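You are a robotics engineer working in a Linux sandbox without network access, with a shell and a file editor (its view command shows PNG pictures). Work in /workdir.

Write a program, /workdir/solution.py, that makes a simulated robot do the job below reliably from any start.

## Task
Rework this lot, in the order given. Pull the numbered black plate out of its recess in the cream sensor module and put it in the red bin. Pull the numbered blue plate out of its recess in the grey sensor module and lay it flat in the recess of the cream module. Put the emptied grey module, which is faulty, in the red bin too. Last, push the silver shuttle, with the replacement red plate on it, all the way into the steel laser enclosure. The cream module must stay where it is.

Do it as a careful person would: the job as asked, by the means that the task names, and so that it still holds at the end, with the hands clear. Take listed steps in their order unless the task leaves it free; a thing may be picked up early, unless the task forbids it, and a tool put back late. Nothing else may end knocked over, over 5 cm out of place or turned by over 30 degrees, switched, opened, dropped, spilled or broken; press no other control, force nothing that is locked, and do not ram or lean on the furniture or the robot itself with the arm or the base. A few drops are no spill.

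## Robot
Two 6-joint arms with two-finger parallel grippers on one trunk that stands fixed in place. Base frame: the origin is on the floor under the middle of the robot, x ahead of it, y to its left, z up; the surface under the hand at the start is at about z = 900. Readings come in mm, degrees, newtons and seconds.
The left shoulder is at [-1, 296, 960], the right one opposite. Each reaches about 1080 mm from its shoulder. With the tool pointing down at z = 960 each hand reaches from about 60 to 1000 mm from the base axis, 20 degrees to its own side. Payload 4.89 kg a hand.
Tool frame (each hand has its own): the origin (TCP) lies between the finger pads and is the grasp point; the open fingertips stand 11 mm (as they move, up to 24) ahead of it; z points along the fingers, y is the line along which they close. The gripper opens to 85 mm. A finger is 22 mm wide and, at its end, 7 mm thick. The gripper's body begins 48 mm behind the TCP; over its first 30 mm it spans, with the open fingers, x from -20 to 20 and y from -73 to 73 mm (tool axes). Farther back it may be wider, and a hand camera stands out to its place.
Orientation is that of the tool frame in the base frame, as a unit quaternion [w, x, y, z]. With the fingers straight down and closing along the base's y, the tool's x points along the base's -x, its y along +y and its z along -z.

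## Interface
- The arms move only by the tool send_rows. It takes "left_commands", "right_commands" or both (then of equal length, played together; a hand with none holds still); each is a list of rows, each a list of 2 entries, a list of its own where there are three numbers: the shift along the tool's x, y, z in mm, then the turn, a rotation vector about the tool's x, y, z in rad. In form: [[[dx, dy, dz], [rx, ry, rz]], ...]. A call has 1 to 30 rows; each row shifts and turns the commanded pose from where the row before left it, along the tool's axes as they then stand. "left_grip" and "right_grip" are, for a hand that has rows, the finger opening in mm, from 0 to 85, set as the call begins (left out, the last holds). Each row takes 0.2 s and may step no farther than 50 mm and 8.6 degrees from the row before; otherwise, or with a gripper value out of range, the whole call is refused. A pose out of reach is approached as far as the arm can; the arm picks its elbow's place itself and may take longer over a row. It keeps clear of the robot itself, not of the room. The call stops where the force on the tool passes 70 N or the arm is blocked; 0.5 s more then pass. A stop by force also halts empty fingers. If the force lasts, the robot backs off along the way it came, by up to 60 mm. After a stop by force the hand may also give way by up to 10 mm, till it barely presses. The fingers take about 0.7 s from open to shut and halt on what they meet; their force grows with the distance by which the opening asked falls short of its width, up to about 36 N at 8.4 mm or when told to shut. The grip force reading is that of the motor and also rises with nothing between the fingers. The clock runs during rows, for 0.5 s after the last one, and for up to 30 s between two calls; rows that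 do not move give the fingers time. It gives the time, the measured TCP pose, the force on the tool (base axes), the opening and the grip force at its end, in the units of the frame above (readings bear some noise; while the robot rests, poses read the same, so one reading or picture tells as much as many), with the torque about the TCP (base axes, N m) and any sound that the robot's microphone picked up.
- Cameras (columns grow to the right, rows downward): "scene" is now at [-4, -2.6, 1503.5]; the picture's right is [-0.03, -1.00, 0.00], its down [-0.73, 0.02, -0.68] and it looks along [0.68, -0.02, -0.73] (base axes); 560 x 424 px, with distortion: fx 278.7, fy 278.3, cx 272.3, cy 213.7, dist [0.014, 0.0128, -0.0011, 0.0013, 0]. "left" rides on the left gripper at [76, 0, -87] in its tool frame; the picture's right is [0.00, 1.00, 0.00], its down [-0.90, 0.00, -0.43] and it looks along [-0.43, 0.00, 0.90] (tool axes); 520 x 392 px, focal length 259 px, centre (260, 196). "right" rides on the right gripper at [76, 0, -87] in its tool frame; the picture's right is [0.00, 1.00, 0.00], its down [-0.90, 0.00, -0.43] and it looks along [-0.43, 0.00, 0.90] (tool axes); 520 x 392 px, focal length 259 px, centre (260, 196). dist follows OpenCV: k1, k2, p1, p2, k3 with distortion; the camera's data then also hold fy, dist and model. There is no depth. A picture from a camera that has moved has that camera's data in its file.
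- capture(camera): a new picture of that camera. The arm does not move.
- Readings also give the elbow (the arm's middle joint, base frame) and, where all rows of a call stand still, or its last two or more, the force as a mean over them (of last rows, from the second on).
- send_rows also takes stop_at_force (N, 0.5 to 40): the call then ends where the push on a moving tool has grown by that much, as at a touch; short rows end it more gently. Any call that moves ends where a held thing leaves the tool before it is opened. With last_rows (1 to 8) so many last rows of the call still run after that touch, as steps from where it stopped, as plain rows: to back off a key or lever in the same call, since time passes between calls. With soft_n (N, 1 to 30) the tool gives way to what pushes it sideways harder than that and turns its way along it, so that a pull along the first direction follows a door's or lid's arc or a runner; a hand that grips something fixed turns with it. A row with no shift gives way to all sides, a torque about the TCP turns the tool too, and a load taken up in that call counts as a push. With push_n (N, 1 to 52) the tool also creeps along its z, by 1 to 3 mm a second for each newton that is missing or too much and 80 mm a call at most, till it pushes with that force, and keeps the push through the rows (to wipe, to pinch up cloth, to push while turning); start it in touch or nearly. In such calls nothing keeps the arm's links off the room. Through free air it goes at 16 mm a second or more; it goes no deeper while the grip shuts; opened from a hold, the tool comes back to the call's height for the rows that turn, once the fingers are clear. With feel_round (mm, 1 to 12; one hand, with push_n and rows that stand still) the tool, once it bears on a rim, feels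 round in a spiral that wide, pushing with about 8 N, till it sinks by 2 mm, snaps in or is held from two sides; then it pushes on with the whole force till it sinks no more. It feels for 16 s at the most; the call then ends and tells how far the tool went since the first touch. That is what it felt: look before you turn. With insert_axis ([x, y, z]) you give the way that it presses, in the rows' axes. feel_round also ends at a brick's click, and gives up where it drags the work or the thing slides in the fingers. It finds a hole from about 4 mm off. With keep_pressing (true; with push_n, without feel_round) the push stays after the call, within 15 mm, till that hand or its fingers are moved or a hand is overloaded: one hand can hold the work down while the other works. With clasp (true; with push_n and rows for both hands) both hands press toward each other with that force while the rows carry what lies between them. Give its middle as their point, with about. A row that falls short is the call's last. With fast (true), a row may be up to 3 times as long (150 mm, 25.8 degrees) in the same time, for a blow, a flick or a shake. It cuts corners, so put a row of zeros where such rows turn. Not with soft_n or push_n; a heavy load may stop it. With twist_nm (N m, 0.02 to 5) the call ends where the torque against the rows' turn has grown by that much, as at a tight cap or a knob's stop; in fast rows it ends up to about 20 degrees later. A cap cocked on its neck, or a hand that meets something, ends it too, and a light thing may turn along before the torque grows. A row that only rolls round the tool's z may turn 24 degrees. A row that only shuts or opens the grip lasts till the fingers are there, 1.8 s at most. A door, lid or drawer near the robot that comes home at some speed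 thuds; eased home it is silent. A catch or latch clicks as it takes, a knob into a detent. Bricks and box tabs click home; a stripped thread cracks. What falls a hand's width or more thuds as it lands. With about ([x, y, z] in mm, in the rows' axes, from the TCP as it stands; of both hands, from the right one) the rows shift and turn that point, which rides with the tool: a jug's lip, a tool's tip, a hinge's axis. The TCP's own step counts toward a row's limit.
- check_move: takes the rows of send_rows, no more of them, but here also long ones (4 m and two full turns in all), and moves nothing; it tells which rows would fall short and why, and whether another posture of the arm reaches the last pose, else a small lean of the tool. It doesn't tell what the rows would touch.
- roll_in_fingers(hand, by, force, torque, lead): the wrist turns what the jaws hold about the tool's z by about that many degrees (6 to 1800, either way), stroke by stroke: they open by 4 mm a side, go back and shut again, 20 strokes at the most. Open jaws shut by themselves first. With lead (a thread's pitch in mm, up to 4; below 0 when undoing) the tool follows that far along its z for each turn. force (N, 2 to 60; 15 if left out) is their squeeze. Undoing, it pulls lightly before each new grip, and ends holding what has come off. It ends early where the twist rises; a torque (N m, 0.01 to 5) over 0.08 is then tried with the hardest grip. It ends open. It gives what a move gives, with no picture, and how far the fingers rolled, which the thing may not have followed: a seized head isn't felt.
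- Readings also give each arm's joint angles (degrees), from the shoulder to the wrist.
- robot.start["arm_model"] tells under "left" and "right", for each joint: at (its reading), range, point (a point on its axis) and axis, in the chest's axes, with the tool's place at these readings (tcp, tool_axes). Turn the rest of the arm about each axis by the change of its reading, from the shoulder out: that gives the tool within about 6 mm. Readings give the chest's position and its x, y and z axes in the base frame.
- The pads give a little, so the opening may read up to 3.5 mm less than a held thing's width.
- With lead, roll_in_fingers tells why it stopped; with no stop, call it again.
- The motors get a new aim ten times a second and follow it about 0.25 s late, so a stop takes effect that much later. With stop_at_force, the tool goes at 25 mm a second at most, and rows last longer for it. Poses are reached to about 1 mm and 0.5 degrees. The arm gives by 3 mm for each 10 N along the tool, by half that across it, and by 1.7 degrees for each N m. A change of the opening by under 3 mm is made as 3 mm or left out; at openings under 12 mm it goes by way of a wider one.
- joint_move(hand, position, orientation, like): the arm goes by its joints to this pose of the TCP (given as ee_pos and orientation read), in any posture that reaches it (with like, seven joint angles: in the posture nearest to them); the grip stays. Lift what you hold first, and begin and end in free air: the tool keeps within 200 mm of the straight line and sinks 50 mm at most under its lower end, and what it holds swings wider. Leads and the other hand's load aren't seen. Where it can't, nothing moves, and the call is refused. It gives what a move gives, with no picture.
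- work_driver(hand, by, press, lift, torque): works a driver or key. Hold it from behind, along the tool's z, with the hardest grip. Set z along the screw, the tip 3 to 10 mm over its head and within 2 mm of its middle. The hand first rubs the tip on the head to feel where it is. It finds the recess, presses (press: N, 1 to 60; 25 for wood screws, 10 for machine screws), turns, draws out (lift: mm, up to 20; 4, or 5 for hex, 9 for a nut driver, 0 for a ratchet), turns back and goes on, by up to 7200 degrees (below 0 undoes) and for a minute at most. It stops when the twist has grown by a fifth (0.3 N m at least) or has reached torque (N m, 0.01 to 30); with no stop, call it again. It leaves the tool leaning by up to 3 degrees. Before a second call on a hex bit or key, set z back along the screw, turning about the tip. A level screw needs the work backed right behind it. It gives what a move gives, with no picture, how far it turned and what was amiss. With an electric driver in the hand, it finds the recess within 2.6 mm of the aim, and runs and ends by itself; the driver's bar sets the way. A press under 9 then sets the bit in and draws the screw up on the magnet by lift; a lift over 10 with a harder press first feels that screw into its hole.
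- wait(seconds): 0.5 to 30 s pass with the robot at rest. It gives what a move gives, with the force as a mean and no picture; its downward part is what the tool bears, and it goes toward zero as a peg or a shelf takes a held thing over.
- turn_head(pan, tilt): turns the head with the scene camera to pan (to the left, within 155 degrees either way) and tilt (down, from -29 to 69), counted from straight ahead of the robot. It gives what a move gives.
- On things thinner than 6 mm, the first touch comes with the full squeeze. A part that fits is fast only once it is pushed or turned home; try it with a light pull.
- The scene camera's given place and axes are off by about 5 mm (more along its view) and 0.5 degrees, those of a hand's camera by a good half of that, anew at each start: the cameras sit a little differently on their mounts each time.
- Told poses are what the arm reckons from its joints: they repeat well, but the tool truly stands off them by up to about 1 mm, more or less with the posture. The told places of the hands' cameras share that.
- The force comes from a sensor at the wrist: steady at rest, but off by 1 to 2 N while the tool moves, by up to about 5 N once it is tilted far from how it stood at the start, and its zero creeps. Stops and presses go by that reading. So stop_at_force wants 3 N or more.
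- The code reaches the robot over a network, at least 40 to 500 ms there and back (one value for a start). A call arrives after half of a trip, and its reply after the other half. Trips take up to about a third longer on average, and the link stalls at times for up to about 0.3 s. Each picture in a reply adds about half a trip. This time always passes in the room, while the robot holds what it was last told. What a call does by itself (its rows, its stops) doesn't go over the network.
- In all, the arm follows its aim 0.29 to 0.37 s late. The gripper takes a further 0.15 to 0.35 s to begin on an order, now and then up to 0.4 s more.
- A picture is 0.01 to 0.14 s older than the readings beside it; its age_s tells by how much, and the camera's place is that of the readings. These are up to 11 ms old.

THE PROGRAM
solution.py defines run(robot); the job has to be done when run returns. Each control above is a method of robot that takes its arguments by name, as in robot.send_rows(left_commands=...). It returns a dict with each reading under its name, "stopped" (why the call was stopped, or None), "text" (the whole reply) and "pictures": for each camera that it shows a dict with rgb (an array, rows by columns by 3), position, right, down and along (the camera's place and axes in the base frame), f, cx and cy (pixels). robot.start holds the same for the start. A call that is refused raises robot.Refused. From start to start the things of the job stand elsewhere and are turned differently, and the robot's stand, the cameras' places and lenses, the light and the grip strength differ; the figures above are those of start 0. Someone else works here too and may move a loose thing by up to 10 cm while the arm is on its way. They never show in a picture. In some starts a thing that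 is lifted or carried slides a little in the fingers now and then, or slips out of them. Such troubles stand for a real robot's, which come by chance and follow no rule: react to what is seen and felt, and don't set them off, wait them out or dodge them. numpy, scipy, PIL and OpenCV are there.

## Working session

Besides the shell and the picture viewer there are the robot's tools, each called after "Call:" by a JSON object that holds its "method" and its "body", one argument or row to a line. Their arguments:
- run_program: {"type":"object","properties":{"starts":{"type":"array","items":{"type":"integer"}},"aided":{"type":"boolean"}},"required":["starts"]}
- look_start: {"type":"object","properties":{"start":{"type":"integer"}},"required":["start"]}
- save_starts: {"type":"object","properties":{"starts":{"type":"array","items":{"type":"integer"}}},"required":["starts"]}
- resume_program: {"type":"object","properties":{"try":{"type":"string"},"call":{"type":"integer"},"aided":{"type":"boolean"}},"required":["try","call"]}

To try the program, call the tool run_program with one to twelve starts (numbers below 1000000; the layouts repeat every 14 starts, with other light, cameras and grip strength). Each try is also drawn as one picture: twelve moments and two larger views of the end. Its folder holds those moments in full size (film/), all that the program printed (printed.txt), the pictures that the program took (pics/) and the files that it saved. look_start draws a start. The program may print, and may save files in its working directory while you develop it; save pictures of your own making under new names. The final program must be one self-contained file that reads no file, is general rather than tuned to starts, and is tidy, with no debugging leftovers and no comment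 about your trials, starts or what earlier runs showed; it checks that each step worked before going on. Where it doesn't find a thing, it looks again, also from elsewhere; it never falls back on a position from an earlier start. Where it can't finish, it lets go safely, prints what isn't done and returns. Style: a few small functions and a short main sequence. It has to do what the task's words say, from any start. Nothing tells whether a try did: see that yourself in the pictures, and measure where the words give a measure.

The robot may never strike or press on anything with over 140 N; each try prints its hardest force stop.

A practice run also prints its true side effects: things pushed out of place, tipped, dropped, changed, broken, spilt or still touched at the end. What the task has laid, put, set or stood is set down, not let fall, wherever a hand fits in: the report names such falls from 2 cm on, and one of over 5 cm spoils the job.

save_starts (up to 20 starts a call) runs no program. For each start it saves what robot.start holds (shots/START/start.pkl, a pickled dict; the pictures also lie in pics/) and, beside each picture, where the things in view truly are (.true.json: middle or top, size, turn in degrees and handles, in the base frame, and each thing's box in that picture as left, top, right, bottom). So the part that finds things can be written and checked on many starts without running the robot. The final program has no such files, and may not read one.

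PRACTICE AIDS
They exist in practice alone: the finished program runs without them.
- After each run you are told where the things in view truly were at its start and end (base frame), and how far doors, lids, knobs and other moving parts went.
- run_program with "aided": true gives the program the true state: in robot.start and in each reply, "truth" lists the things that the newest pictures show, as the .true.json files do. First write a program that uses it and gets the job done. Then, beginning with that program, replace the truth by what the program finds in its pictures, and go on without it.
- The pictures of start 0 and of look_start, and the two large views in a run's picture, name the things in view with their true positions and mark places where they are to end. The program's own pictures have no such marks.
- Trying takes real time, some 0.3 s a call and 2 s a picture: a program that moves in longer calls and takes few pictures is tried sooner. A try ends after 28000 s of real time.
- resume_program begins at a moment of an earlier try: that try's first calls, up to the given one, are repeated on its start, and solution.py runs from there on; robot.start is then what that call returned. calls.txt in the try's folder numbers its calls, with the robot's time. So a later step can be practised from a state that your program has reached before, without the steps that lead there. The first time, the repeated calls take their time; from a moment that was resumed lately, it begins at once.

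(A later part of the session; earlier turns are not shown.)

View /tmp/o.png

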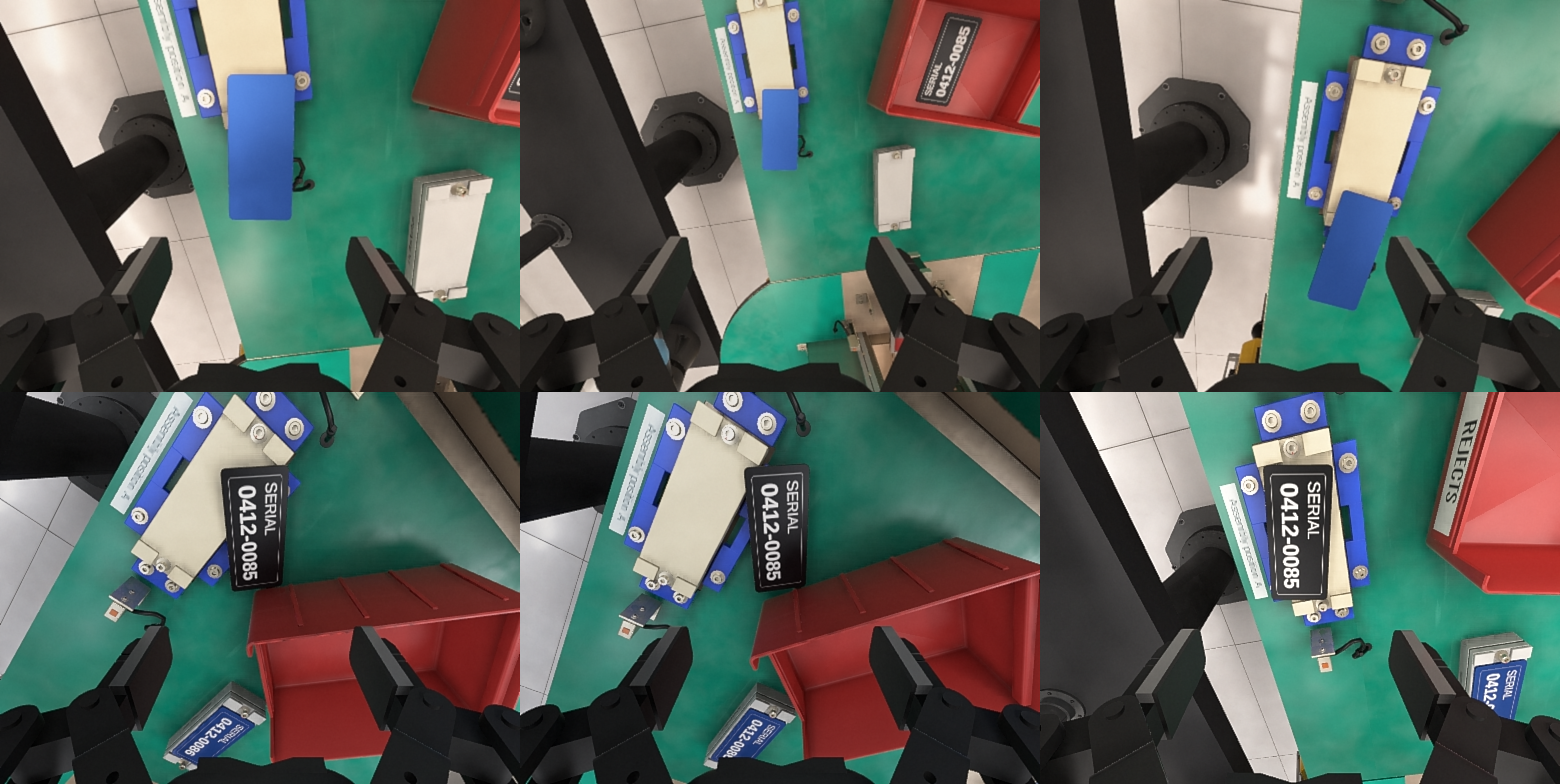

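```bash
cd /workdir && wc -l dev/main.py && sed -n 1,420p dev/main.py
```

```text
827 dev/main.py
"""Rework a lot of sensor modules with the left arm, guided by its hand camera and by touch.

Lengths are in mm and angles in degrees. The pose of a thing is [x, y, z, yaw, pitch, roll] of the middle
of its top in the base frame; its own x runs along its length.
"""
import itertools

import cv2
import numpy as np
from scipy.spatial.transform import Rotation as Rot

UP = np.array([0.0, 0.0, 1.0])
STILL = [[0, 0, 0], [0, 0, 0]]
TRAVEL = 145      # height of the TCP over the table for looking, and for passing over the bin
LOW = 52          # height of a load's underside for carrying it over everything else
OVERHANG = 7.5    # how far a plate is slid off the middle of its module to get a finger beside it
HAND_ROOM = 82    # free width that the rocking hand needs beside the middle of a module
HANDLE = 179      # from the shuttle's handle to the middle of the red plate
STROKE = 150      # the shuttle's way into the enclosure
TRIES = 20
ROLLS = {'cream module': 8, 'grey module': 11}    # rocking angle; the nest leaves less room for it
FOOTPRINTS = {'bin': (101, 71), 'grey module': (72, 28),           # half length and half width
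              'cream module': (157, 47), 'red plate': (200, 45)}    # with the nest and its sensors; with the shuttle
LOOKOUTS = ((470, 110, 0), (560, 40, -90), (520, 240, 0), (600, 160, 45))    # x, y and yaw of the hand


class Unfinished(Exception):
    """A step cannot be completed."""


class Slipped(Exception):
    """The held thing has left the fingers."""


# ---------------------------------------------------------------- geometry

def heading(yaw):
    return np.array([np.cos(np.radians(yaw)), np.sin(np.radians(yaw)), 0.0])


def wrap(angle, period=180):
    return (angle + period / 2) % period - period / 2


def turn_of(pose):
    return Rot.from_euler('ZYX', pose[..., 3:], degrees=True)


def point_of(pose, along=0.0, across=0.0):
    return pose[:3] + along * heading(pose[3]) + across * heading(pose[3] + 90)


def local(pose, points):
    """Points as (along, across, up) from a level thing."""
    return (points - pose[:3]) @ np.array([heading(pose[3]), heading(pose[3] + 90), UP]).T


def apart(one, other):
    return np.linalg.norm(one[:2] - other[:2])


def tilt_of(pose):
    return np.hypot(pose[4], pose[5])


def ramp(value, low, high):
    return np.clip((value - low) / (high - low), 0, 1)


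# ---------------------------------------------------------------- what the things look like
# A model is a list of (picture layer, wanted or not, points on the thing). A look holds a rough model, to search with
# at some levels over the table, and fine ones with their least scores, to measure with from a spread of poses.

def outline(length, width, offsets, z=0.0, keep=lambda x, y: True, spacing=6.0):
    """Points along the sides of a rectangle, moved outward by each of the offsets."""
    points = []
    for d, side in itertools.product(offsets, (-0.5, 0.5)):
        points += [(x, side * (width + 2 * d), z) for x in np.linspace(4 - length / 2, length / 2 - 4, round(length / spacing))
                   if keep(x, side * width)]
        points += [(side * (length + 2 * d), y, z) for y in np.linspace(4 - width / 2, width / 2 - 4, round(width / spacing))
                   if keep(side * length, y)]
    return np.array(points)


def edge(layer, length, width, depths, **options):
    """A rectangle that has the layer inside and not outside."""
    return [(layer, True, outline(length, width, [-d for d in depths], **options)),
            (layer, False, outline(length, width, depths, **options))]


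def patch(length, width, x=0.0, y=0.0, z=0.0):
    return np.array([(x + a * length, y + b * width, z) for a in np.linspace(-.5, .5, 6) for b in np.linspace(-.5, .5, 3)])


def plate_look(colour):
    """A numbered plate: white text and a thin white border line on its colour; its back is plain."""
    beside_line = outline(98.4, 39.6, [-2, 2, 4])
    face = [('line', True, outline(98.4, 39.6, [0], spacing=1.5)), ('light', False, beside_line), (colour, True, beside_line)]
    return {'rough': edge(colour, 112, 52, [4], spacing=12) + [('text', True, patch(30, 22, x)) for x in (-20, 20)]
            + [(colour, False, patch(4, 40, x)) for x in (-62, 62)],
            'fine': [(face, 0.35), (edge(colour, 109, 49, [.7, 2, 4]), 0.7)],
            'levels': (25, 4), 'spread': [3, 3, 3, 2, 3, 3]}


def module_look(in_nest):
    """A module: two pale end pads, with or without the nest's blue blocks beside it."""
    nest = [('blue', in_nest, np.vstack([patch(50, 0, y=y, z=-12) for y in (-40, 40)]))]
    pads = edge('light', 142, 54, [.6, 1.5, 3], keep=lambda x, y: abs(x) > 58 and abs(y) > 9, spacing=2.5)
    return {'rough': [('pale', True, patch(6, 40, x)) for x in (-64, 64)] + nest
            + [('pale', False, outline(142, 54, [d], spacing=12)) for d in (4, 9)],
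            'fine': [(pads + nest, 0.45 if in_nest else 0.5)],
            'levels': (24.5,) if in_nest else (26.5,), 'spread': [3, 3, 0 if in_nest else 2.5, 1.5, 0, 0]}


def bin_look():
    """The bin from above: its rim, which is lower at the front, between two posts."""
    pieces = [edge('red', 198, 139, [.7, 2, 5], keep=lambda x, y: x > -99),
              edge('red', 198, 139, [.7, 2, 5], keep=lambda x, y: x == -99 and abs(y) > 61, spacing=1),
              edge('red', 194, 125, [.7, 2, 5], z=-37, keep=lambda x, y: x == -97)]
    return {'rough': [('red', True, patch(150, 100))] + edge('red', 198, 139, [9], spacing=16),
            'fine': [([('red', inside, np.vstack([piece[not inside][2] for piece in pieces])) for inside in (True, False)], 0.35)],
            'levels': (90,), 'spread': [4, 4, 0, 2, 0, 0]}


def bin_foot(end, side):
    """The two edges where the bin stands on the green mat at one corner, from outside."""
    halves = (lambda x, y: x == 95.5 * end and y * side > 5, lambda x, y: y == 66 * side and x * end > 35)
    return [(layer, not inside, points) for keep in halves for layer, inside, points in edge('green', 191, 132, [3, 5], z=-90, keep=keep)]


LOOKS = {
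    'black plate': plate_look('black'),
    'blue plate': plate_look('blue'),
    'cream module': module_look(True),
    'grey module': module_look(False),
    'nest': {'rough': [('blue', True, patch(70, 8, y=y)) for y in (-39, 39)] + [('blue', False, patch(130, 40))]
             + [('blue', True, patch(12, 34, x)) for x in (-84, 84)], 'levels': (14,)},
    'red plate': {'rough': edge('red', 110, 50, [6], spacing=12) + edge('red', 110, 50, [12], spacing=12),
                  'fine': [(edge('red', 110, 50, [1, 3]), 0.5)], 'levels': (57,), 'spread': [3, 3, 0, 2, 0, 0]},
    'bin': bin_look(),
}


def layers_of(rgb):
    """Maps from 0 to 1 of the colours and of local contrast, little affected by the exposure."""
    r, g, b = cv2.split(cv2.GaussianBlur(rgb.astype(np.float32), (0, 0), .7) + 12)
    grey = np.minimum(np.minimum(r, g), b)
    white = float(np.percentile(grey, 98))
    low, high = cv2.erode(grey, np.ones((25, 25))), cv2.dilate(grey, np.ones((25, 25)))
    red = ramp((r - g - 1.5 * np.maximum(g - b, 0)) / r, .15, .4)
    blue = ramp((b - np.maximum(r, .9 * g)) / b, .2, .35)
    green = ramp((g - r) / g, .12, .25)
    neutral = 1 - np.maximum(np.maximum(red, blue), green)
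    pale = neutral * ramp(grey / white, .4, .55)
    strokes, line = (cv2.morphologyEx(grey, cv2.MORPH_TOPHAT, np.ones((size, size))) for size in (11, 5))
    return {'red': red, 'green': green, 'blue': blue, 'black': neutral - pale, 'pale': pale,
            'light': (grey - low) / np.maximum(high - low, 40), 'line': ramp(line / (high - low + 20), 0, .3),
            'text': .45 + .55 * ramp(cv2.GaussianBlur(strokes, (0, 0), 3) / white, .03, .15)}


class View:
    """One picture, in which models are matched."""

    def __init__(self, picture, camera_shift, table):
        lens = np.array([[picture['f'], 0, picture['cx']], [0, picture['f'], picture['cy']], [0, 0, 1]])
        self.matrix = lens @ np.array([picture['right'], picture['down'], picture['along']])
        self.origin, self.table = np.array(picture['position'], float) + camera_shift, table
        self.size = picture['rgb'].shape[1::-1]
        self.layers = layers_of(picture['rgb'])
        self.random = np.random.default_rng(0)

    def rate(self, model, poses):
        """How well the model fits at each of the poses, from 0 to 1."""
        turns = (self.matrix @ turn_of(poses).as_matrix()).astype(np.float32)
        shifts = ((poses[:, :3] - self.origin) @ self.matrix.T).astype(np.float32)
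        score = 1
        for layer, wanted, points in model:
            u, v, w = np.moveaxis(turns @ points.T.astype(np.float32) + shifts[:, :, None], 1, 0)
            w = np.maximum(w, 1)
            share = cv2.remap(self.layers[layer], u / w, v / w, cv2.INTER_LINEAR).mean(1)
            score = score * (share if wanted else 1 - share)
        return score

    def refine(self, model, pose, spread, rounds=22, first=3000):
        """Evolutionary search near a pose, with no corner under the table; gives (score, pose)."""
        cloud = pose + self.random.normal(size=(first, 6)) * spread * self.random.uniform(.1, 1.3, (first, 1))
        limit = np.multiply(spread, [7, 7, 4, 12, 20, 20])
        for _ in range(rounds):
            cloud = np.clip(cloud, pose - limit, pose + limit)
            cloud[:, 2] = np.maximum(cloud[:, 2], self.table + np.abs(np.sin(np.radians(cloud[:, 4:]))) @ [53, 23])
            best = cloud[np.argsort(-self.rate(model, cloud))[:40]]
            parents = best[(40 * self.random.random(300) ** 1.5).astype(int)]
            cloud = np.vstack([best, parents + self.random.normal(size=(300, 40)) @ (best - best.mean(0)) * .19])
        pose = best[:10].mean(0)
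        return self.rate(model, pose[None])[0], pose

    def scan(self, model, centre, reach):
        """The three likeliest (score, pose) of a level thing within reach of a centre, the best first."""
        steps, yaws = np.arange(-reach, reach + 1, 7.0), np.arange(0, 180, 12)
        poses = np.array([(centre[0] + x, centre[1] + y, centre[2], 0, 0, 0) for x in steps for y in steps])
        seen = (poses[:, :3] - self.origin) @ self.matrix.T
        poses = poses[np.all((seen[:, :2] > 0) & (seen[:, :2] < seen[:, 2:] * self.size), 1)]
        if not len(poses):
            return []
        scores = np.array([self.rate(model, poses + [0, 0, 0, yaw, 0, 0]) for yaw in yaws])
        poses[:, 3], scores, found = yaws[scores.argmax(0)], scores.max(0), []
        for _ in range(3):
            best = poses[scores.argmax()]
            found.append(self.refine(model, best, [4, 4, 0, 6, 0, 0], rounds=4, first=400))
            scores[np.linalg.norm(poses[:, :2] - best[:2], axis=1) < 40] = -1
        return sorted(found, key=lambda item: -item[0])

    def fit(self, name, guesses, margin=0.0, spread=None):
        """The exact pose of a thing that is near one of the guesses, or None; a close call goes to the first."""
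        spread, guesses = spread or LOOKS[name]['spread'], np.array(guesses)
        if not spread[2]:
            guesses[:, 2] = self.table + LOOKS[name]['levels'][0]
        if name == 'bin':
            guesses = np.vstack([guesses, guesses + [0, 0, 0, 180, 0, 0]])
        for model, least in LOOKS[name]['fine']:
            fits = [self.refine(model, guess, spread) for guess in guesses]
            score, pose = max(fits, key=lambda item: item[0] + 0.04 * (item is fits[0]))
            if score > least + margin:
                return pose
        return None


# ---------------------------------------------------------------- the arm

def downward(yaw, roll=0.0, lean=0.0):
    """Fingers down and closing across the heading; a roll lowers the finger on its left, a lean points both forward."""
    return Rot.from_euler('ZYX', [yaw, -lean, -roll], degrees=True) * Rot.from_quat([0, 1, 0, 0])


def tip_reach(gap):
    """How far the fingertips stand ahead of the TCP at an opening."""
    return np.sqrt(57.15 ** 2 - (gap / 2 - 5.2) ** 2) - 32.2


def rows_between(start, turn, end, rotation, step):
    """The rows of a straight move from one pose to another."""
    shift, twist = np.subtract(end, start), (turn.inv() * rotation).as_rotvec()
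    count = int(np.ceil(max(1, np.linalg.norm(shift) / step, np.degrees(np.linalg.norm(twist)) / 8)))
    return [[(turn * Rot.from_rotvec(twist * i / count)).inv().apply(shift / count).tolist(), (twist / count).tolist()]
            for i in range(count)]


class Arm:
    """Straight moves of one hand to poses in the base frame."""

    def __init__(self, robot, side):
        self.robot, self.side = robot, side
        self.loaded, self.depth, self.lean = False, 0.0, 0.0
        self.read(robot.start)
        self.aim = self.position, self.rotation

    def read(self, reply):
        w, x, y, z = reply[self.side + '_orientation']
        self.position, self.rotation = np.array(reply[self.side + '_ee_pos'], float), Rot.from_quat([x, y, z, w])
        self.gap = reply[self.side + '_finger_gap']

    def move(self, position, rotation=None, grip=None, step=40.0, rest=0, pressing=False, via=None, pause=0, **options):
        """Gives True if the move ran to its end. A pressing hand goes on from its aim, not from where it stands."""
        start, turn = self.aim if pressing else (self.position, self.rotation)
        position, rotation = np.array(position, float), self.aim[1] if rotation is None else rotation
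        rows = rows_between(start, turn, position if via is None else via, rotation, step)
        if via is not None:
            rows += [STILL] * pause + rows_between(via, rotation, position, rotation, step)
        rows += [STILL] * rest
        if grip is not None:
            options[self.side + '_grip'] = float(grip)
        for i in range(0, len(rows), 30):
            reply = self.robot.send_rows(**{self.side + '_commands': rows[i:i + 30]}, **options)
            self.read(reply)
            self.aim = (self.position, self.rotation) if reply['stopped'] else (position, rotation)
            if self.loaded and self.gap < 47.5:
                self.loaded = False
                raise Slipped
            if reply['stopped']:
                return False
        return True

    def grip(self, gap):
        self.move(self.aim[0], grip=gap, rest=3, pressing=True)

    def take_hold(self, depth, lean=0.0):
        """Shuts the fingers on a thing whose top is that far ahead of the TCP."""
        self.grip(0)
        self.loaded, self.depth, self.lean = True, depth, lean

    def upright(self, yaw):
        """The turn of the hand at a heading that keeps its load level."""
        return downward(yaw, lean=self.lean * self.loaded)

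    def let_go(self):
        self.loaded = False
        self.grip(self.gap + 6)

    def touch(self, depth):
        """Goes down gently; gives True if something was met within the depth."""
        return not self.move(self.aim[0] - depth * UP, step=2, pressing=True, stop_at_force=3)

    def tip_height(self):
        """The height of the higher fingertip."""
        return max((self.position + self.rotation.apply([0, y * self.gap, tip_reach(self.gap)]))[2] for y in (-.5, .5))

    def yaw(self):
        x, y, _ = self.rotation.apply([-1, 0, 0])
        return np.degrees(np.arctan2(y, x))

    def easy_yaw(self, yaw):
        """Of the two turns of the hand that suit a thing, the nearer one that the wrist makes with ease."""
        return min((y for y in wrap(yaw) + np.array([-180, 0, 180]) if -125 <= y <= 75), key=lambda y: abs(y - self.yaw()))


# ---------------------------------------------------------------- finding things

class Station:
    """The working arm, the newest picture, and where the things were last seen."""

    def __init__(self, robot):
        self.robot, self.arm = robot, Arm(robot, 'left')
        self.table, self.camera_shift = 900.0, np.zeros(3)
        self.places, self.view = {}, None

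    def snap(self, camera='left'):
        shift = self.arm.rotation.apply(self.camera_shift) if camera == 'left' else 0.0
        self.view = View(self.robot.capture(camera=camera)['pictures'][camera], shift, self.table)
        return self.view

    def rise(self):
        if self.arm.position[2] < self.table + TRAVEL - 5:
            self.arm.move([*self.arm.position[:2], self.table + TRAVEL], step=20)

    def hover(self, place, yaw, higher=0.0):
        """Takes the hand over a place, clear of the things on the bench; an empty hand opens."""
        arm = self.arm
        self.rise()
        if abs(yaw - arm.yaw()) > 170:
            arm.move(arm.position, arm.upright((yaw + arm.yaw()) / 2))
        arm.move([place[0], place[1], self.table + TRAVEL + higher], arm.upright(yaw), grip=None if arm.loaded else 85, rest=1)

    def guesses(self, name, centre, reach, least=0.0):
        """Likely poses of a thing in the newest picture, the best first."""
        found = [item for level in LOOKS[name]['levels']
                 for item in self.view.scan(LOOKS[name]['rough'], [*centre[:2], self.table + level], reach)]
        return [pose for score, pose in sorted(found, key=lambda item: -item[0]) if score > least][:3]

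    def survey(self, least):
        """Finds things roughly, anywhere on the bench, going from lookout to lookout till each has its least score."""
        missing = list(least)
        for (x, y, yaw), camera in itertools.product(LOOKOUTS, ('left', 'scene')):
            if camera == 'left':
                self.hover((x, y), yaw, higher=185)
            self.snap(camera)
            for name in list(missing):
                for pose in self.guesses(name, (600, 50), 450, least[name])[:1]:
                    self.places[name] = pose
                    missing.remove(name)
            if not missing:
                return
        raise Unfinished('not found: ' + ', '.join(missing))

    def look_down(self, name, guess, yaw):
        """The pose of a thing, or None, from over where it is thought to be; the camera is kept inside a module's ends."""
        self.hover(guess[:3] + (-8 if name == 'bin' else 18) * heading(yaw), yaw)
        pose = self.snap().fit(name, [guess], margin=0.22)
        return self.view.fit(name, [guess] + self.guesses(name, guess, 120)) if pose is None else pose

    def find(self, name, turn=0):
        """Follows a thing from where it was last seen till it lies right under the hand; gives its pose."""
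        arm, last, guess = self.arm, self.places[name], self.places[name]
        for other_side in (0, 90, 45, 135):
            for _ in range(4):
                pose = self.look_down(name, guess, arm.easy_yaw(guess[3] + turn))
                if pose is None:
                    break
                if apart(pose, guess) < 12 and abs(wrap(pose[3] - guess[3])) < 12:
                    self.places[name] = pose
                    return pose
                last = guess = pose
            self.hover(last, arm.easy_yaw(last[3] + other_side), higher=170)
            self.snap()
            guess = (self.guesses(name, last, 170, 0.1) + [last])[0]
        raise Unfinished(f'the {name} was not found')

    def module_under(self, plate):
        """Name and pose of the module that a plate lies on in the newest picture, turned the way of the hand."""
        for name in ('cream module', 'grey module'):
            module = self.view.fit(name, [plate * [1, 1, 1, 1, 0, 0]] + self.guesses(name, plate, 35)[:1], spread=[3, 3, 0, 1.5, 0, 0])
            if module is not None and abs(plate[2] - module[2]) < 8 and abs(wrap(plate[3] - module[3])) < 20:
                module[3] = self.arm.easy_yaw(module[3])
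                self.places[name] = module
                return name, module
        return None, None

    def in_hand(self, name):
        """The pose of the held thing in the newest picture; unseen, it is taken to sit in the middle of the grip."""
        arm = self.arm
        guess = np.array([*arm.position + arm.rotation.apply([0, 0, arm.depth]), arm.yaw(), 0, 0])
        pose = self.view.fit(name, [guess, guess], spread=[3, 3, 2, 1.5, 2, 1])
        return guess if pose is None else pose


def calibrate(station):
    """Learns how the hand camera sits and how high the table is, from two opposite views of the black plate and a touch."""
    arm = station.arm
    first, rotation = station.find('black plate'), arm.rotation
    second = station.look_down('black plate', first, arm.yaw() - np.copysign(180, arm.yaw()))
    if second is None or apart(first, second) > 20:
        raise Unfinished('the black plate was not seen from its other end')
    middle = (first[:3] + second[:3]) / 2
    arm.grip(20)
    arm.move(middle + (tip_reach(20) + 10) * UP, step=25, rest=1)
    if not arm.touch(22):
        raise Unfinished('the black plate was not felt where it was seen')
    middle[2] = arm.tip_height()
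    station.camera_shift = rotation.inv().apply(middle - first[:3])
    station.table = middle[2] - 24.5
    station.places['black plate'][:3] = middle
```

```bash
cd /workdir && sed -n 420,900p dev/main.py
```

```text
    station.places['black plate'][:3] = middle


# ---------------------------------------------------------------- picking up

def bin_rim(station):
    bin_ = station.places['bin']
    return bin_[:3] + turn_of(bin_).apply(outline(198, 139, [0], spacing=3))


def bin_beside(station, module):
    """How far across from the middle of a module the bin's rim is, at the place of the hand; signed."""
    rim = local(module, bin_rim(station))
    beside = rim[np.abs(rim[:, 0]) < 20, 1]
    return min(beside, key=abs, default=np.copysign(999, rim[:, 1].mean()))


def make_room(station, module):
    """Looks at the bin anew if it shows close to the module under the hand, and slides it aside if the hand would brush it."""
    arm = station.arm
    bench = np.array([[*point_of(module, 0, across)[:2], station.table, module[3], 0, 0] for across in range(-160, 161, 10)])
    if station.view.rate([('red', True, patch(50, 6))], bench).max() < 0.15:
        return
    bin_ = station.find('bin')
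    beside = bin_beside(station, module)
    if abs(beside) < HAND_ROOM:
        wall = min((point_of(bin_, across=y) for y in (-68, 68)), key=lambda point: apart(point, station.places['blue plate']))
        shift = np.copysign(min(HAND_ROOM + 4 - abs(beside), 38), beside) * heading(module[3] + 90)
        arm.move([*wall[:2], arm.position[2]], downward(arm.easy_yaw(bin_[3])), grip=26, rest=4)
        if arm.move(wall + 2 * UP, step=5, stop_at_force=5):
            arm.grip(0)
            arm.move(arm.aim[0] + shift, step=4, rest=1, pressing=True, stop_at_force=15)
            arm.grip(20)
        station.find('bin')
    station.hover(module, module[3])


def fingers_at(module, side, along, across, z, roll, gap):
    """The TCP pose with the fingertips' middle over a point of a module and the higher tip at z."""
    rotation = downward(module[3], side * roll)
    tips = point_of(module, along, side * across)
    tips[2] = z - gap / 2 * abs(np.sin(np.radians(roll)))
    return tips - rotation.apply([0, 0, tip_reach(gap)]), rotation


def slide_plate(station, name, module, side, goal):
    """Drags a plate with one fingertip till it lies flat in the middle of its recess, or `goal` to one side of that."""
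    arm = station.arm
    arm.grip(56)
    arm.move(*fingers_at(module, side, 0, 12, module[2] + 15, 6, 56), step=25, rest=1)
    for _ in range(4):
        guesses = [[*xy[:2], module[2] + 1, module[3], 0, 0] for xy in (station.places[name], point_of(module, 0, side * goal))]
        plate = station.snap().fit(name, guesses, spread=[3, 3, 1, 2, .6, .6])
        if plate is None:
            return False
        station.places[name] = plate
        along, across, _ = local(module, plate[:3]) * [1, side, 1]
        raised_end = -110 * turn_of(plate).apply(UP) @ heading(module[3])
        if abs(raised_end) > 1.8:
            along = np.sign(raised_end) * max(abs(along), 2.5)
        if abs(along) < 1.5 and abs(across - goal) < 1.5:
            return True
        start = 12 + max(across, 0)
        arm.move(*fingers_at(module, side, along, start, plate[2] + 5, 6, 56), step=10, rest=1)
        if not arm.touch(12):
            return False
        pressed = arm.tip_height() - 1
        arm.move(*fingers_at(module, side, along, start, pressed, 6, 56), pressing=True)
        arm.move(*fingers_at(module, side, 0, start + goal - across, pressed, 6, 56), step=3, rest=1, pressing=True)
        arm.move(arm.aim[0] + 8 * UP, pressing=True, rest=1)
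    return False


def rock_out(arm, module, lid, side, roll):
    """Takes a plate that overhangs its module: each finger in turn dips past the lid's edge, for a deep grip."""
    def go(across, z, lean, gap=50, **options):
        arm.move(*fingers_at(module, side, 0, across, z, lean, gap), **options)

    go(6, lid + 6, roll, gap=56, rest=1)
    if not arm.touch(11) or arm.tip_height() > lid + 2.2:
        return False
    lid = arm.tip_height()
    arm.grip(46)
    go(6, lid - .7, 0, pressing=True)
    go(-6, lid - .5, 0, step=5, pressing=True)
    go(-6, lid - 1.5, -roll, rest=3, pressing=True)
    arm.take_hold(13)
    go(0, lid + 20, 0, step=10)
    return True


def pinch_up(station, name):
    """Takes a plate from a flat top by its edges, with a corner of each fingertip on that top; this grip wants a slow lift."""
    arm, plate, lean = station.arm, station.places[name], -10
    rotation = downward(arm.easy_yaw(plate[3]), lean=lean)
    above = plate[:3] + 12 * UP - rotation.apply([0, 0, tip_reach(58)])
    arm.move([*above[:2], arm.position[2]], rotation, grip=58, rest=3)
    if not arm.move(above, step=5, stop_at_force=5) or not arm.touch(24) or arm.tip_height() > plate[2] + 5:
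        return False
    arm.take_hold(20, lean)
    arm.move(arm.position + 6 * UP, step=1)
    arm.move(arm.position + 20 * UP, step=5, rest=1)
    return True


def room(station, others, middle, yaw, length, width):
    """The gap between a rectangle on the bench and the nearest of the other things."""
    points = middle + Rot.from_euler('Z', yaw, degrees=True).apply(outline(length, width, [0], spacing=8))
    return min((np.abs(local(station.places[other], points)[:, :2]) - FOOTPRINTS[other]).max(1).min() for other in others)


def within_bench(station, name, point):
    """How far inside the part of the bench that is known to be there a point is."""
    known = np.array([station.places[other][:2] for other in (name, *FOOTPRINTS)] + [station.places['cream module'][:2] + [0, 60]])
    return min(*point[:2] - known.min(0), *known.max(0) - point[:2]) + 25


def poke(station, point, yaw, shift):
    """Sets the shut fingertips down on a point for a stroke, leaning away from the bin where that is near; True if they touch."""
    arm = station.arm
    gaps = (np.linspace(point, point + shift, 8)[:, None] - bin_rim(station)).reshape(-1, 3) * [1, 1, 0]
    gap = min(gaps, key=np.linalg.norm)
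    lean = ramp(np.linalg.norm(gap), 70, 25) * gap / np.linalg.norm(gap)
    rotation = Rot.from_rotvec(np.radians(25) * np.cross(UP, lean)) * downward(arm.easy_yaw(yaw))
    above = point + 14 * UP - 4 * lean - rotation.apply([0, 0, tip_reach(0)])
    arm.move([*above[:2], arm.position[2]], rotation, grip=0, rest=4)
    return arm.move(above, step=5, stop_at_force=5) and arm.touch(26)


def drag_flat(station, name):
    """Draws a plate that leans on something downhill with the shut fingertips, off its prop; gives True if it did."""
    arm, plate = station.arm, station.places[name]
    normal = turn_of(plate).apply(UP)
    toward = np.degrees(np.arctan2(normal[1], normal[0]))
    way = heading(toward)
    if tilt_of(plate) < 8 or plate[2] < station.table + 6 or within_bench(station, name, plate[:3] + 45 * way) < 0:
        return False
    reach = max(d for d in range(16, 57, 8) if d == 16 or room(station, ['bin'], plate[:3] + d * way, plate[3], 110, 50) > -6)
    uphill = turn_of(plate).inv().apply(-way) * [1, 1, 0]
    spot = plate[:3] + turn_of(plate).apply(uphill / np.abs(uphill / [46, 17, 1]).max()) + 11 * way
    poke(station, spot, toward, reach * way)
    arm.move(arm.position + reach * way, step=2, push_n=5)
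    station.places[name][:3] += reach / 2 * way
    return True


def way_out(station, name, wanted):
    """Start, hand heading and shift of the shortest push that leaves the hand the wanted room round a thing, or the most it can."""
    middle, yaw, others = station.places[name][:3], station.places[name][3], set(FOOTPRINTS) - {name}
    size = (110, 50) if 'plate' in name else (142, 54)

    def merit(place):
        return min(room(station, others, place, yaw, 28, size[1] + 30), room(station, ['bin'], place, yaw, 46, 138), wanted)

    best, push = merit(middle) + 2, None
    tightest = min(room(station, others, middle, yaw, *size), 2) - 6
    for turn, slant in itertools.product((0, 180, 90, 270), (0, -7, 7, -14, 14)):
        way = heading(yaw + turn + slant)
        start = middle - (size[turn % 180 // 90] / 2 + 16) / np.cos(np.radians(slant)) * way
        for reach in range(0, 250, 10):
            end = middle + reach * way
            if room(station, others, start + reach * way, yaw + turn, 28, 20) < 0 \
                    or room(station, others, end, yaw, *size) < tightest or within_bench(station, name, end) < 0:
                break
            value = merit(end) - (reach + 3 * abs(slant)) / 200
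            if value > best:
                best, push = value, (start, yaw + turn, (reach + 8) * way)
    return push


def push_clear(station, name, wanted):
    """Pushes a thing out from between others with the shut fingertips; gives True if it did."""
    arm, push = station.arm, way_out(station, name, wanted)
    if push is None:
        return False
    start, toward, shift = push
    if poke(station, np.array([*start[:2], station.table]), toward, shift):
        start = arm.position
        arm.move(arm.aim[0] + 0.7 * UP, pressing=True)
        arm.move(arm.aim[0] + shift, step=5, pressing=True, stop_at_force=12)
        station.places[name][:2] += (arm.position - start)[:2]
    return True


def away_from_bin(station, module):
    return -np.sign(bin_beside(station, module))


def take_plate(station, name, failures):
    """Picks up the plate under the hand, or gets it ready for that, in another way after each failure; gives True if it is held."""
    plate = station.places[name]
    base, module = station.module_under(plate)
    if module is None:
        if failures % 3 == 0 and drag_flat(station, name):
            return False
        if failures % 3 < 2 and plate[2] < station.table + 20 and push_clear(station, name, 5 + 4 * failures):
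            return False
        return pinch_up(station, name)
    make_room(station, module)
    side = away_from_bin(station, module)
    ready = side * local(module, plate[:3])[1] > OVERHANG / 2 or failures
    return slide_plate(station, name, module, side, OVERHANG) and ready \
        and rock_out(station.arm, module, station.places[name][2] - 3, side, ROLLS[base])


def take_module(station, name, failures):
    """Picks up the module under the hand; gives True if it is held."""
    arm, module = station.arm, station.places[name]
    if failures % 3 < 2 and push_clear(station, name, 5 + 4 * failures):
        return False
    arm.grip(68)
    arm.move(module[:3] + (tip_reach(68) + 12) * UP, downward(arm.easy_yaw(module[3])), step=25, rest=1)
    again = station.snap().fit(name, [module])
    if again is None or apart(again, module) > 4:
        return False
    if not arm.move(module[:3] + (tip_reach(54) - 16) * UP, step=5, stop_at_force=6):
        return False
    arm.take_hold(6)
    return True


# ---------------------------------------------------------------- putting down

def passes_low(station, way):
    """Tells whether a thing that is carried low, through poses (x, y, z, yaw) of the hand, keeps clear of bin and shuttle."""
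    return all(room(station, ['bin', 'red plate'], pose[:3], pose[3], *size) > 0 for pose in way for size in ((146, 62), (80, 120)))


def hanging(arm, name):
    """How far the held thing or the fingertips reach under the TCP."""
    return max(tip_reach(arm.gap), arm.depth + (3 if 'plate' in name else 27))


def carry(station, name, place, yaw):
    """Takes the held thing over a place, if it can round the bin rather than over it, so that it has not far to fall."""
    arm = station.arm
    z = station.table + LOW + hanging(arm, name)
    start, end = np.array([*arm.position[:2], z, arm.yaw()]), np.array([*place[:2], z, yaw])
    for detour in range(0, 91, 15):
        middle = np.array([*(start + end)[:3] / 2, yaw])
        middle[:2] += detour * (middle - station.places['bin'][:4])[:2] / apart(middle, station.places['bin'])
        if passes_low(station, [*np.linspace(start, middle, 8), *np.linspace(middle, end, 8)]) and abs(yaw - start[3]) < 170:
            arm.move(start[:3], step=15)
            arm.move(end[:3], arm.upright(yaw), step=30, via=middle[:3])
            return
    station.hover(place, yaw)


def beside_bin(station, name):
    """Carries the held thing to the nearest side of the bin; gives the bin's pose if its corner shows there as expected."""
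    arm, bin_, stops = station.arm, station.places['bin'], []
    for turn, out, back in ((0, 177, 14), (90, 148, 43), (180, 177, 14), (270, 148, 43)):
        yaw = arm.easy_yaw(bin_[3] + turn + 90)
        place = bin_[:3] + out * heading(bin_[3] + turn) - back * heading(yaw)
        crowded = room(station, set(FOOTPRINTS) - {name}, place, yaw, 110, 50) < 0
        stops.append((apart(place, arm.position) + abs(yaw - arm.yaw()) / 2 + 100 * crowded, yaw, place))
    _, yaw, place = min(stops, key=lambda stop: stop[0])
    carry(station, name, place, yaw)
    score, _ = station.snap().refine(bin_foot(*np.sign(local(bin_, place))[:2]), bin_, [.5, .5, 0, .1, 0, 0], rounds=3, first=300)
    return bin_ if score > 0.6 else None


def put_in_bin(station, name):
    """Sets the held thing down in the middle of the bin: a plate crosswise, a module lengthwise."""
    arm, turn = station.arm, 90 if 'plate' in name else 0
    bin_ = beside_bin(station, name)
    for _ in range(3):
        bin_ = station.find('bin', turn) if bin_ is None else bin_
        along = local(np.array([*arm.position, arm.yaw()]), station.in_hand(name)[:3])[0]
        yaw, floor = arm.easy_yaw(bin_[3] + turn), station.table + hanging(arm, name)
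        x, y, _ = bin_[:3] - along * heading(yaw)
        if arm.position[2] < floor + 105:
            arm.move([*arm.position[:2], floor + 112], arm.upright(yaw), step=20)
        if arm.move([x, y, floor + 32], arm.upright(yaw), via=[x, y, arm.position[2]], pause=1) \
                and arm.move([x, y, floor + 18], step=5, stop_at_force=5) and arm.touch(30):
            station.places[name] = np.array([x, y, arm.position[2] - arm.depth, yaw, 0, 0])
            arm.let_go()
            return
        bin_ = None
    raise Unfinished(f'the {name} meets something on its way into the bin')


def lay_in_recess(station, name):
    """Lays the held plate into the recess of the cream module."""
    arm, cream = station.arm, station.places['cream module']
    carry(station, name, cream, arm.easy_yaw(cream[3]))
    arm.move(cream[:3] + (tip_reach(50) + 14) * UP, step=15, rest=1)
    station.snap()
    plate = station.in_hand(name)
    arm.move(arm.position + (cream[:3] - plate[:3]) * [1, 1, 0] - 6 * UP, arm.upright(arm.yaw() + wrap(cream[3] - plate[3])), rest=1)
    arm.touch(18)
    station.places[name] = cream.copy()
    arm.let_go()


def lies_in_bin(station, name):
    return np.all(np.abs(local(station.places['bin'], station.places[name][:3]) + 60 * UP) < [80, 55, 45])


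def lies_in_recess(station, name):
    """Tells whether the plate lies flat in the cream module; one that is a little off is slid into place."""
    base, module = station.module_under(station.places[name])
    if base != 'cream module':
        return False
    seated = slide_plate(station, name, module, away_from_bin(station, module), 0)
    if seated and abs(wrap(station.places[name][3] - module[3])) < 3:
        return True
    station.find(name)
    return False


# ---------------------------------------------------------------- the steps

def transfer(station, name, take, put, is_there):
    """Takes a thing and puts it down, again from wherever it falls, till it is seen where it belongs."""
    arm, before, failures = station.arm, None, 0
    for attempt in range(TRIES + 1):
        station.find('bin')
        pose = station.find(name).copy()
        if is_there(station, name):
            return
        failures = failures + 1 if attempt and apart(pose, before) < 5 else 0
        before = pose
        try:
            if attempt < TRIES and take(station, name, failures):
                put(station, name)
        except Slipped:
            station.places[name] = np.array([*arm.position[:2], pose[2], arm.yaw(), 0, 0])
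    raise Unfinished(f'the {name} could not be put in its place')


def prepare(station):
    Arm(station.robot, 'right').move([230, -320, 1280], downward(0))
    station.survey({'nest': 0.09, 'blue plate': 0.55, 'bin': 0.45, 'red plate': 0.7})
    station.places['black plate'] = station.places['nest'] + [0, 0, 10, 0, 0, 0]
    station.places['cream module'] = station.places['black plate'].copy()
    station.places['grey module'] = station.places['blue plate'].copy()
    calibrate(station)


def bin_black_plate(station):
    transfer(station, 'black plate', take_plate, put_in_bin, lies_in_bin)


def move_blue_plate(station):
    transfer(station, 'blue plate', take_plate, lay_in_recess, lies_in_recess)


def bin_grey_module(station):
    transfer(station, 'grey module', take_module, put_in_bin, lies_in_bin)


def see_shuttle(station, guess):
    """The pose of the red plate, turned toward the enclosure, from over the bench in front of it."""
    guess[3] += 180 * (local(guess, station.places['nest'][:3])[0] > 0)
    for back, higher in ((HANDLE, 20), (HANDLE + 30, 70), (HANDLE + 60, 20)):
        station.hover(point_of(station.places['red plate'], -back), wrap(guess[3], 360), higher)
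        plate = station.snap().fit('red plate', [guess] + station.guesses('red plate', guess, 60)[:1])
        if plate is not None:
            plate[3] = guess[3] + wrap(plate[3] - guess[3])
            return plate
    raise Unfinished('the shuttle was not found')


def push_shuttle(station):
    """Pushes the shuttle by its handle till it stands at its stop; the shut fingers lean forward, for reach."""
    arm = station.arm
    plate = station.places['red plate'] = see_shuttle(station, station.places['red plate'])
    start, way = point_of(plate, -HANDLE - 55), heading(plate[3])
    start[2] = station.table + 90
    arm.move(start + 60 * UP, downward(plate[3], lean=25), grip=0, rest=3)
    if not arm.move(start, step=5, stop_at_force=6):
        raise Unfinished("the way to the shuttle's handle is blocked")
    for _ in range(10):
        if not arm.move(arm.aim[0] + 21 * way, step=4, pressing=True, stop_at_force=12):
            break
    pushed = (arm.position - start) @ way - 22
    arm.move(arm.position - 30 * way, step=10)
    arm.move(arm.position + 90 * UP, grip=85, step=25, rest=2)
    home = np.array([*point_of(plate, STROKE), *plate[3:]])
    if abs(pushed - STROKE) > 12 or station.snap().rate([('red', True, patch(30, 30, -30))], home[None])[0] < 0.6:
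        raise Unfinished('the shuttle did not go all the way in')


def withdraw(station):
    """Sets down what is still held, and takes the hand clear."""
    arm = station.arm
    try:
        if arm.loaded:
            arm.move([*arm.position[:2], station.table + 15], step=3, stop_at_force=4)
            arm.let_go()
    except Slipped:
        print('What the hand held has slipped out.')
    station.hover((450, 100), -45, higher=150)


def run(robot):
    station = Station(robot)
    steps = [(prepare, 'finding the things'), (bin_black_plate, 'black plate into the bin'),
             (move_blue_plate, 'blue plate into the cream module'), (bin_grey_module, 'grey module into the bin'),
             (push_shuttle, 'shuttle into the enclosure')]
    try:
        while steps:
            steps[0][0](station)
            del steps[0]
    except (Unfinished, robot.Refused) as trouble:
        print(f'Stopped: {trouble}. Not done: ' + '; '.join(title for _, title in steps) + '.')
    withdraw(station)
```

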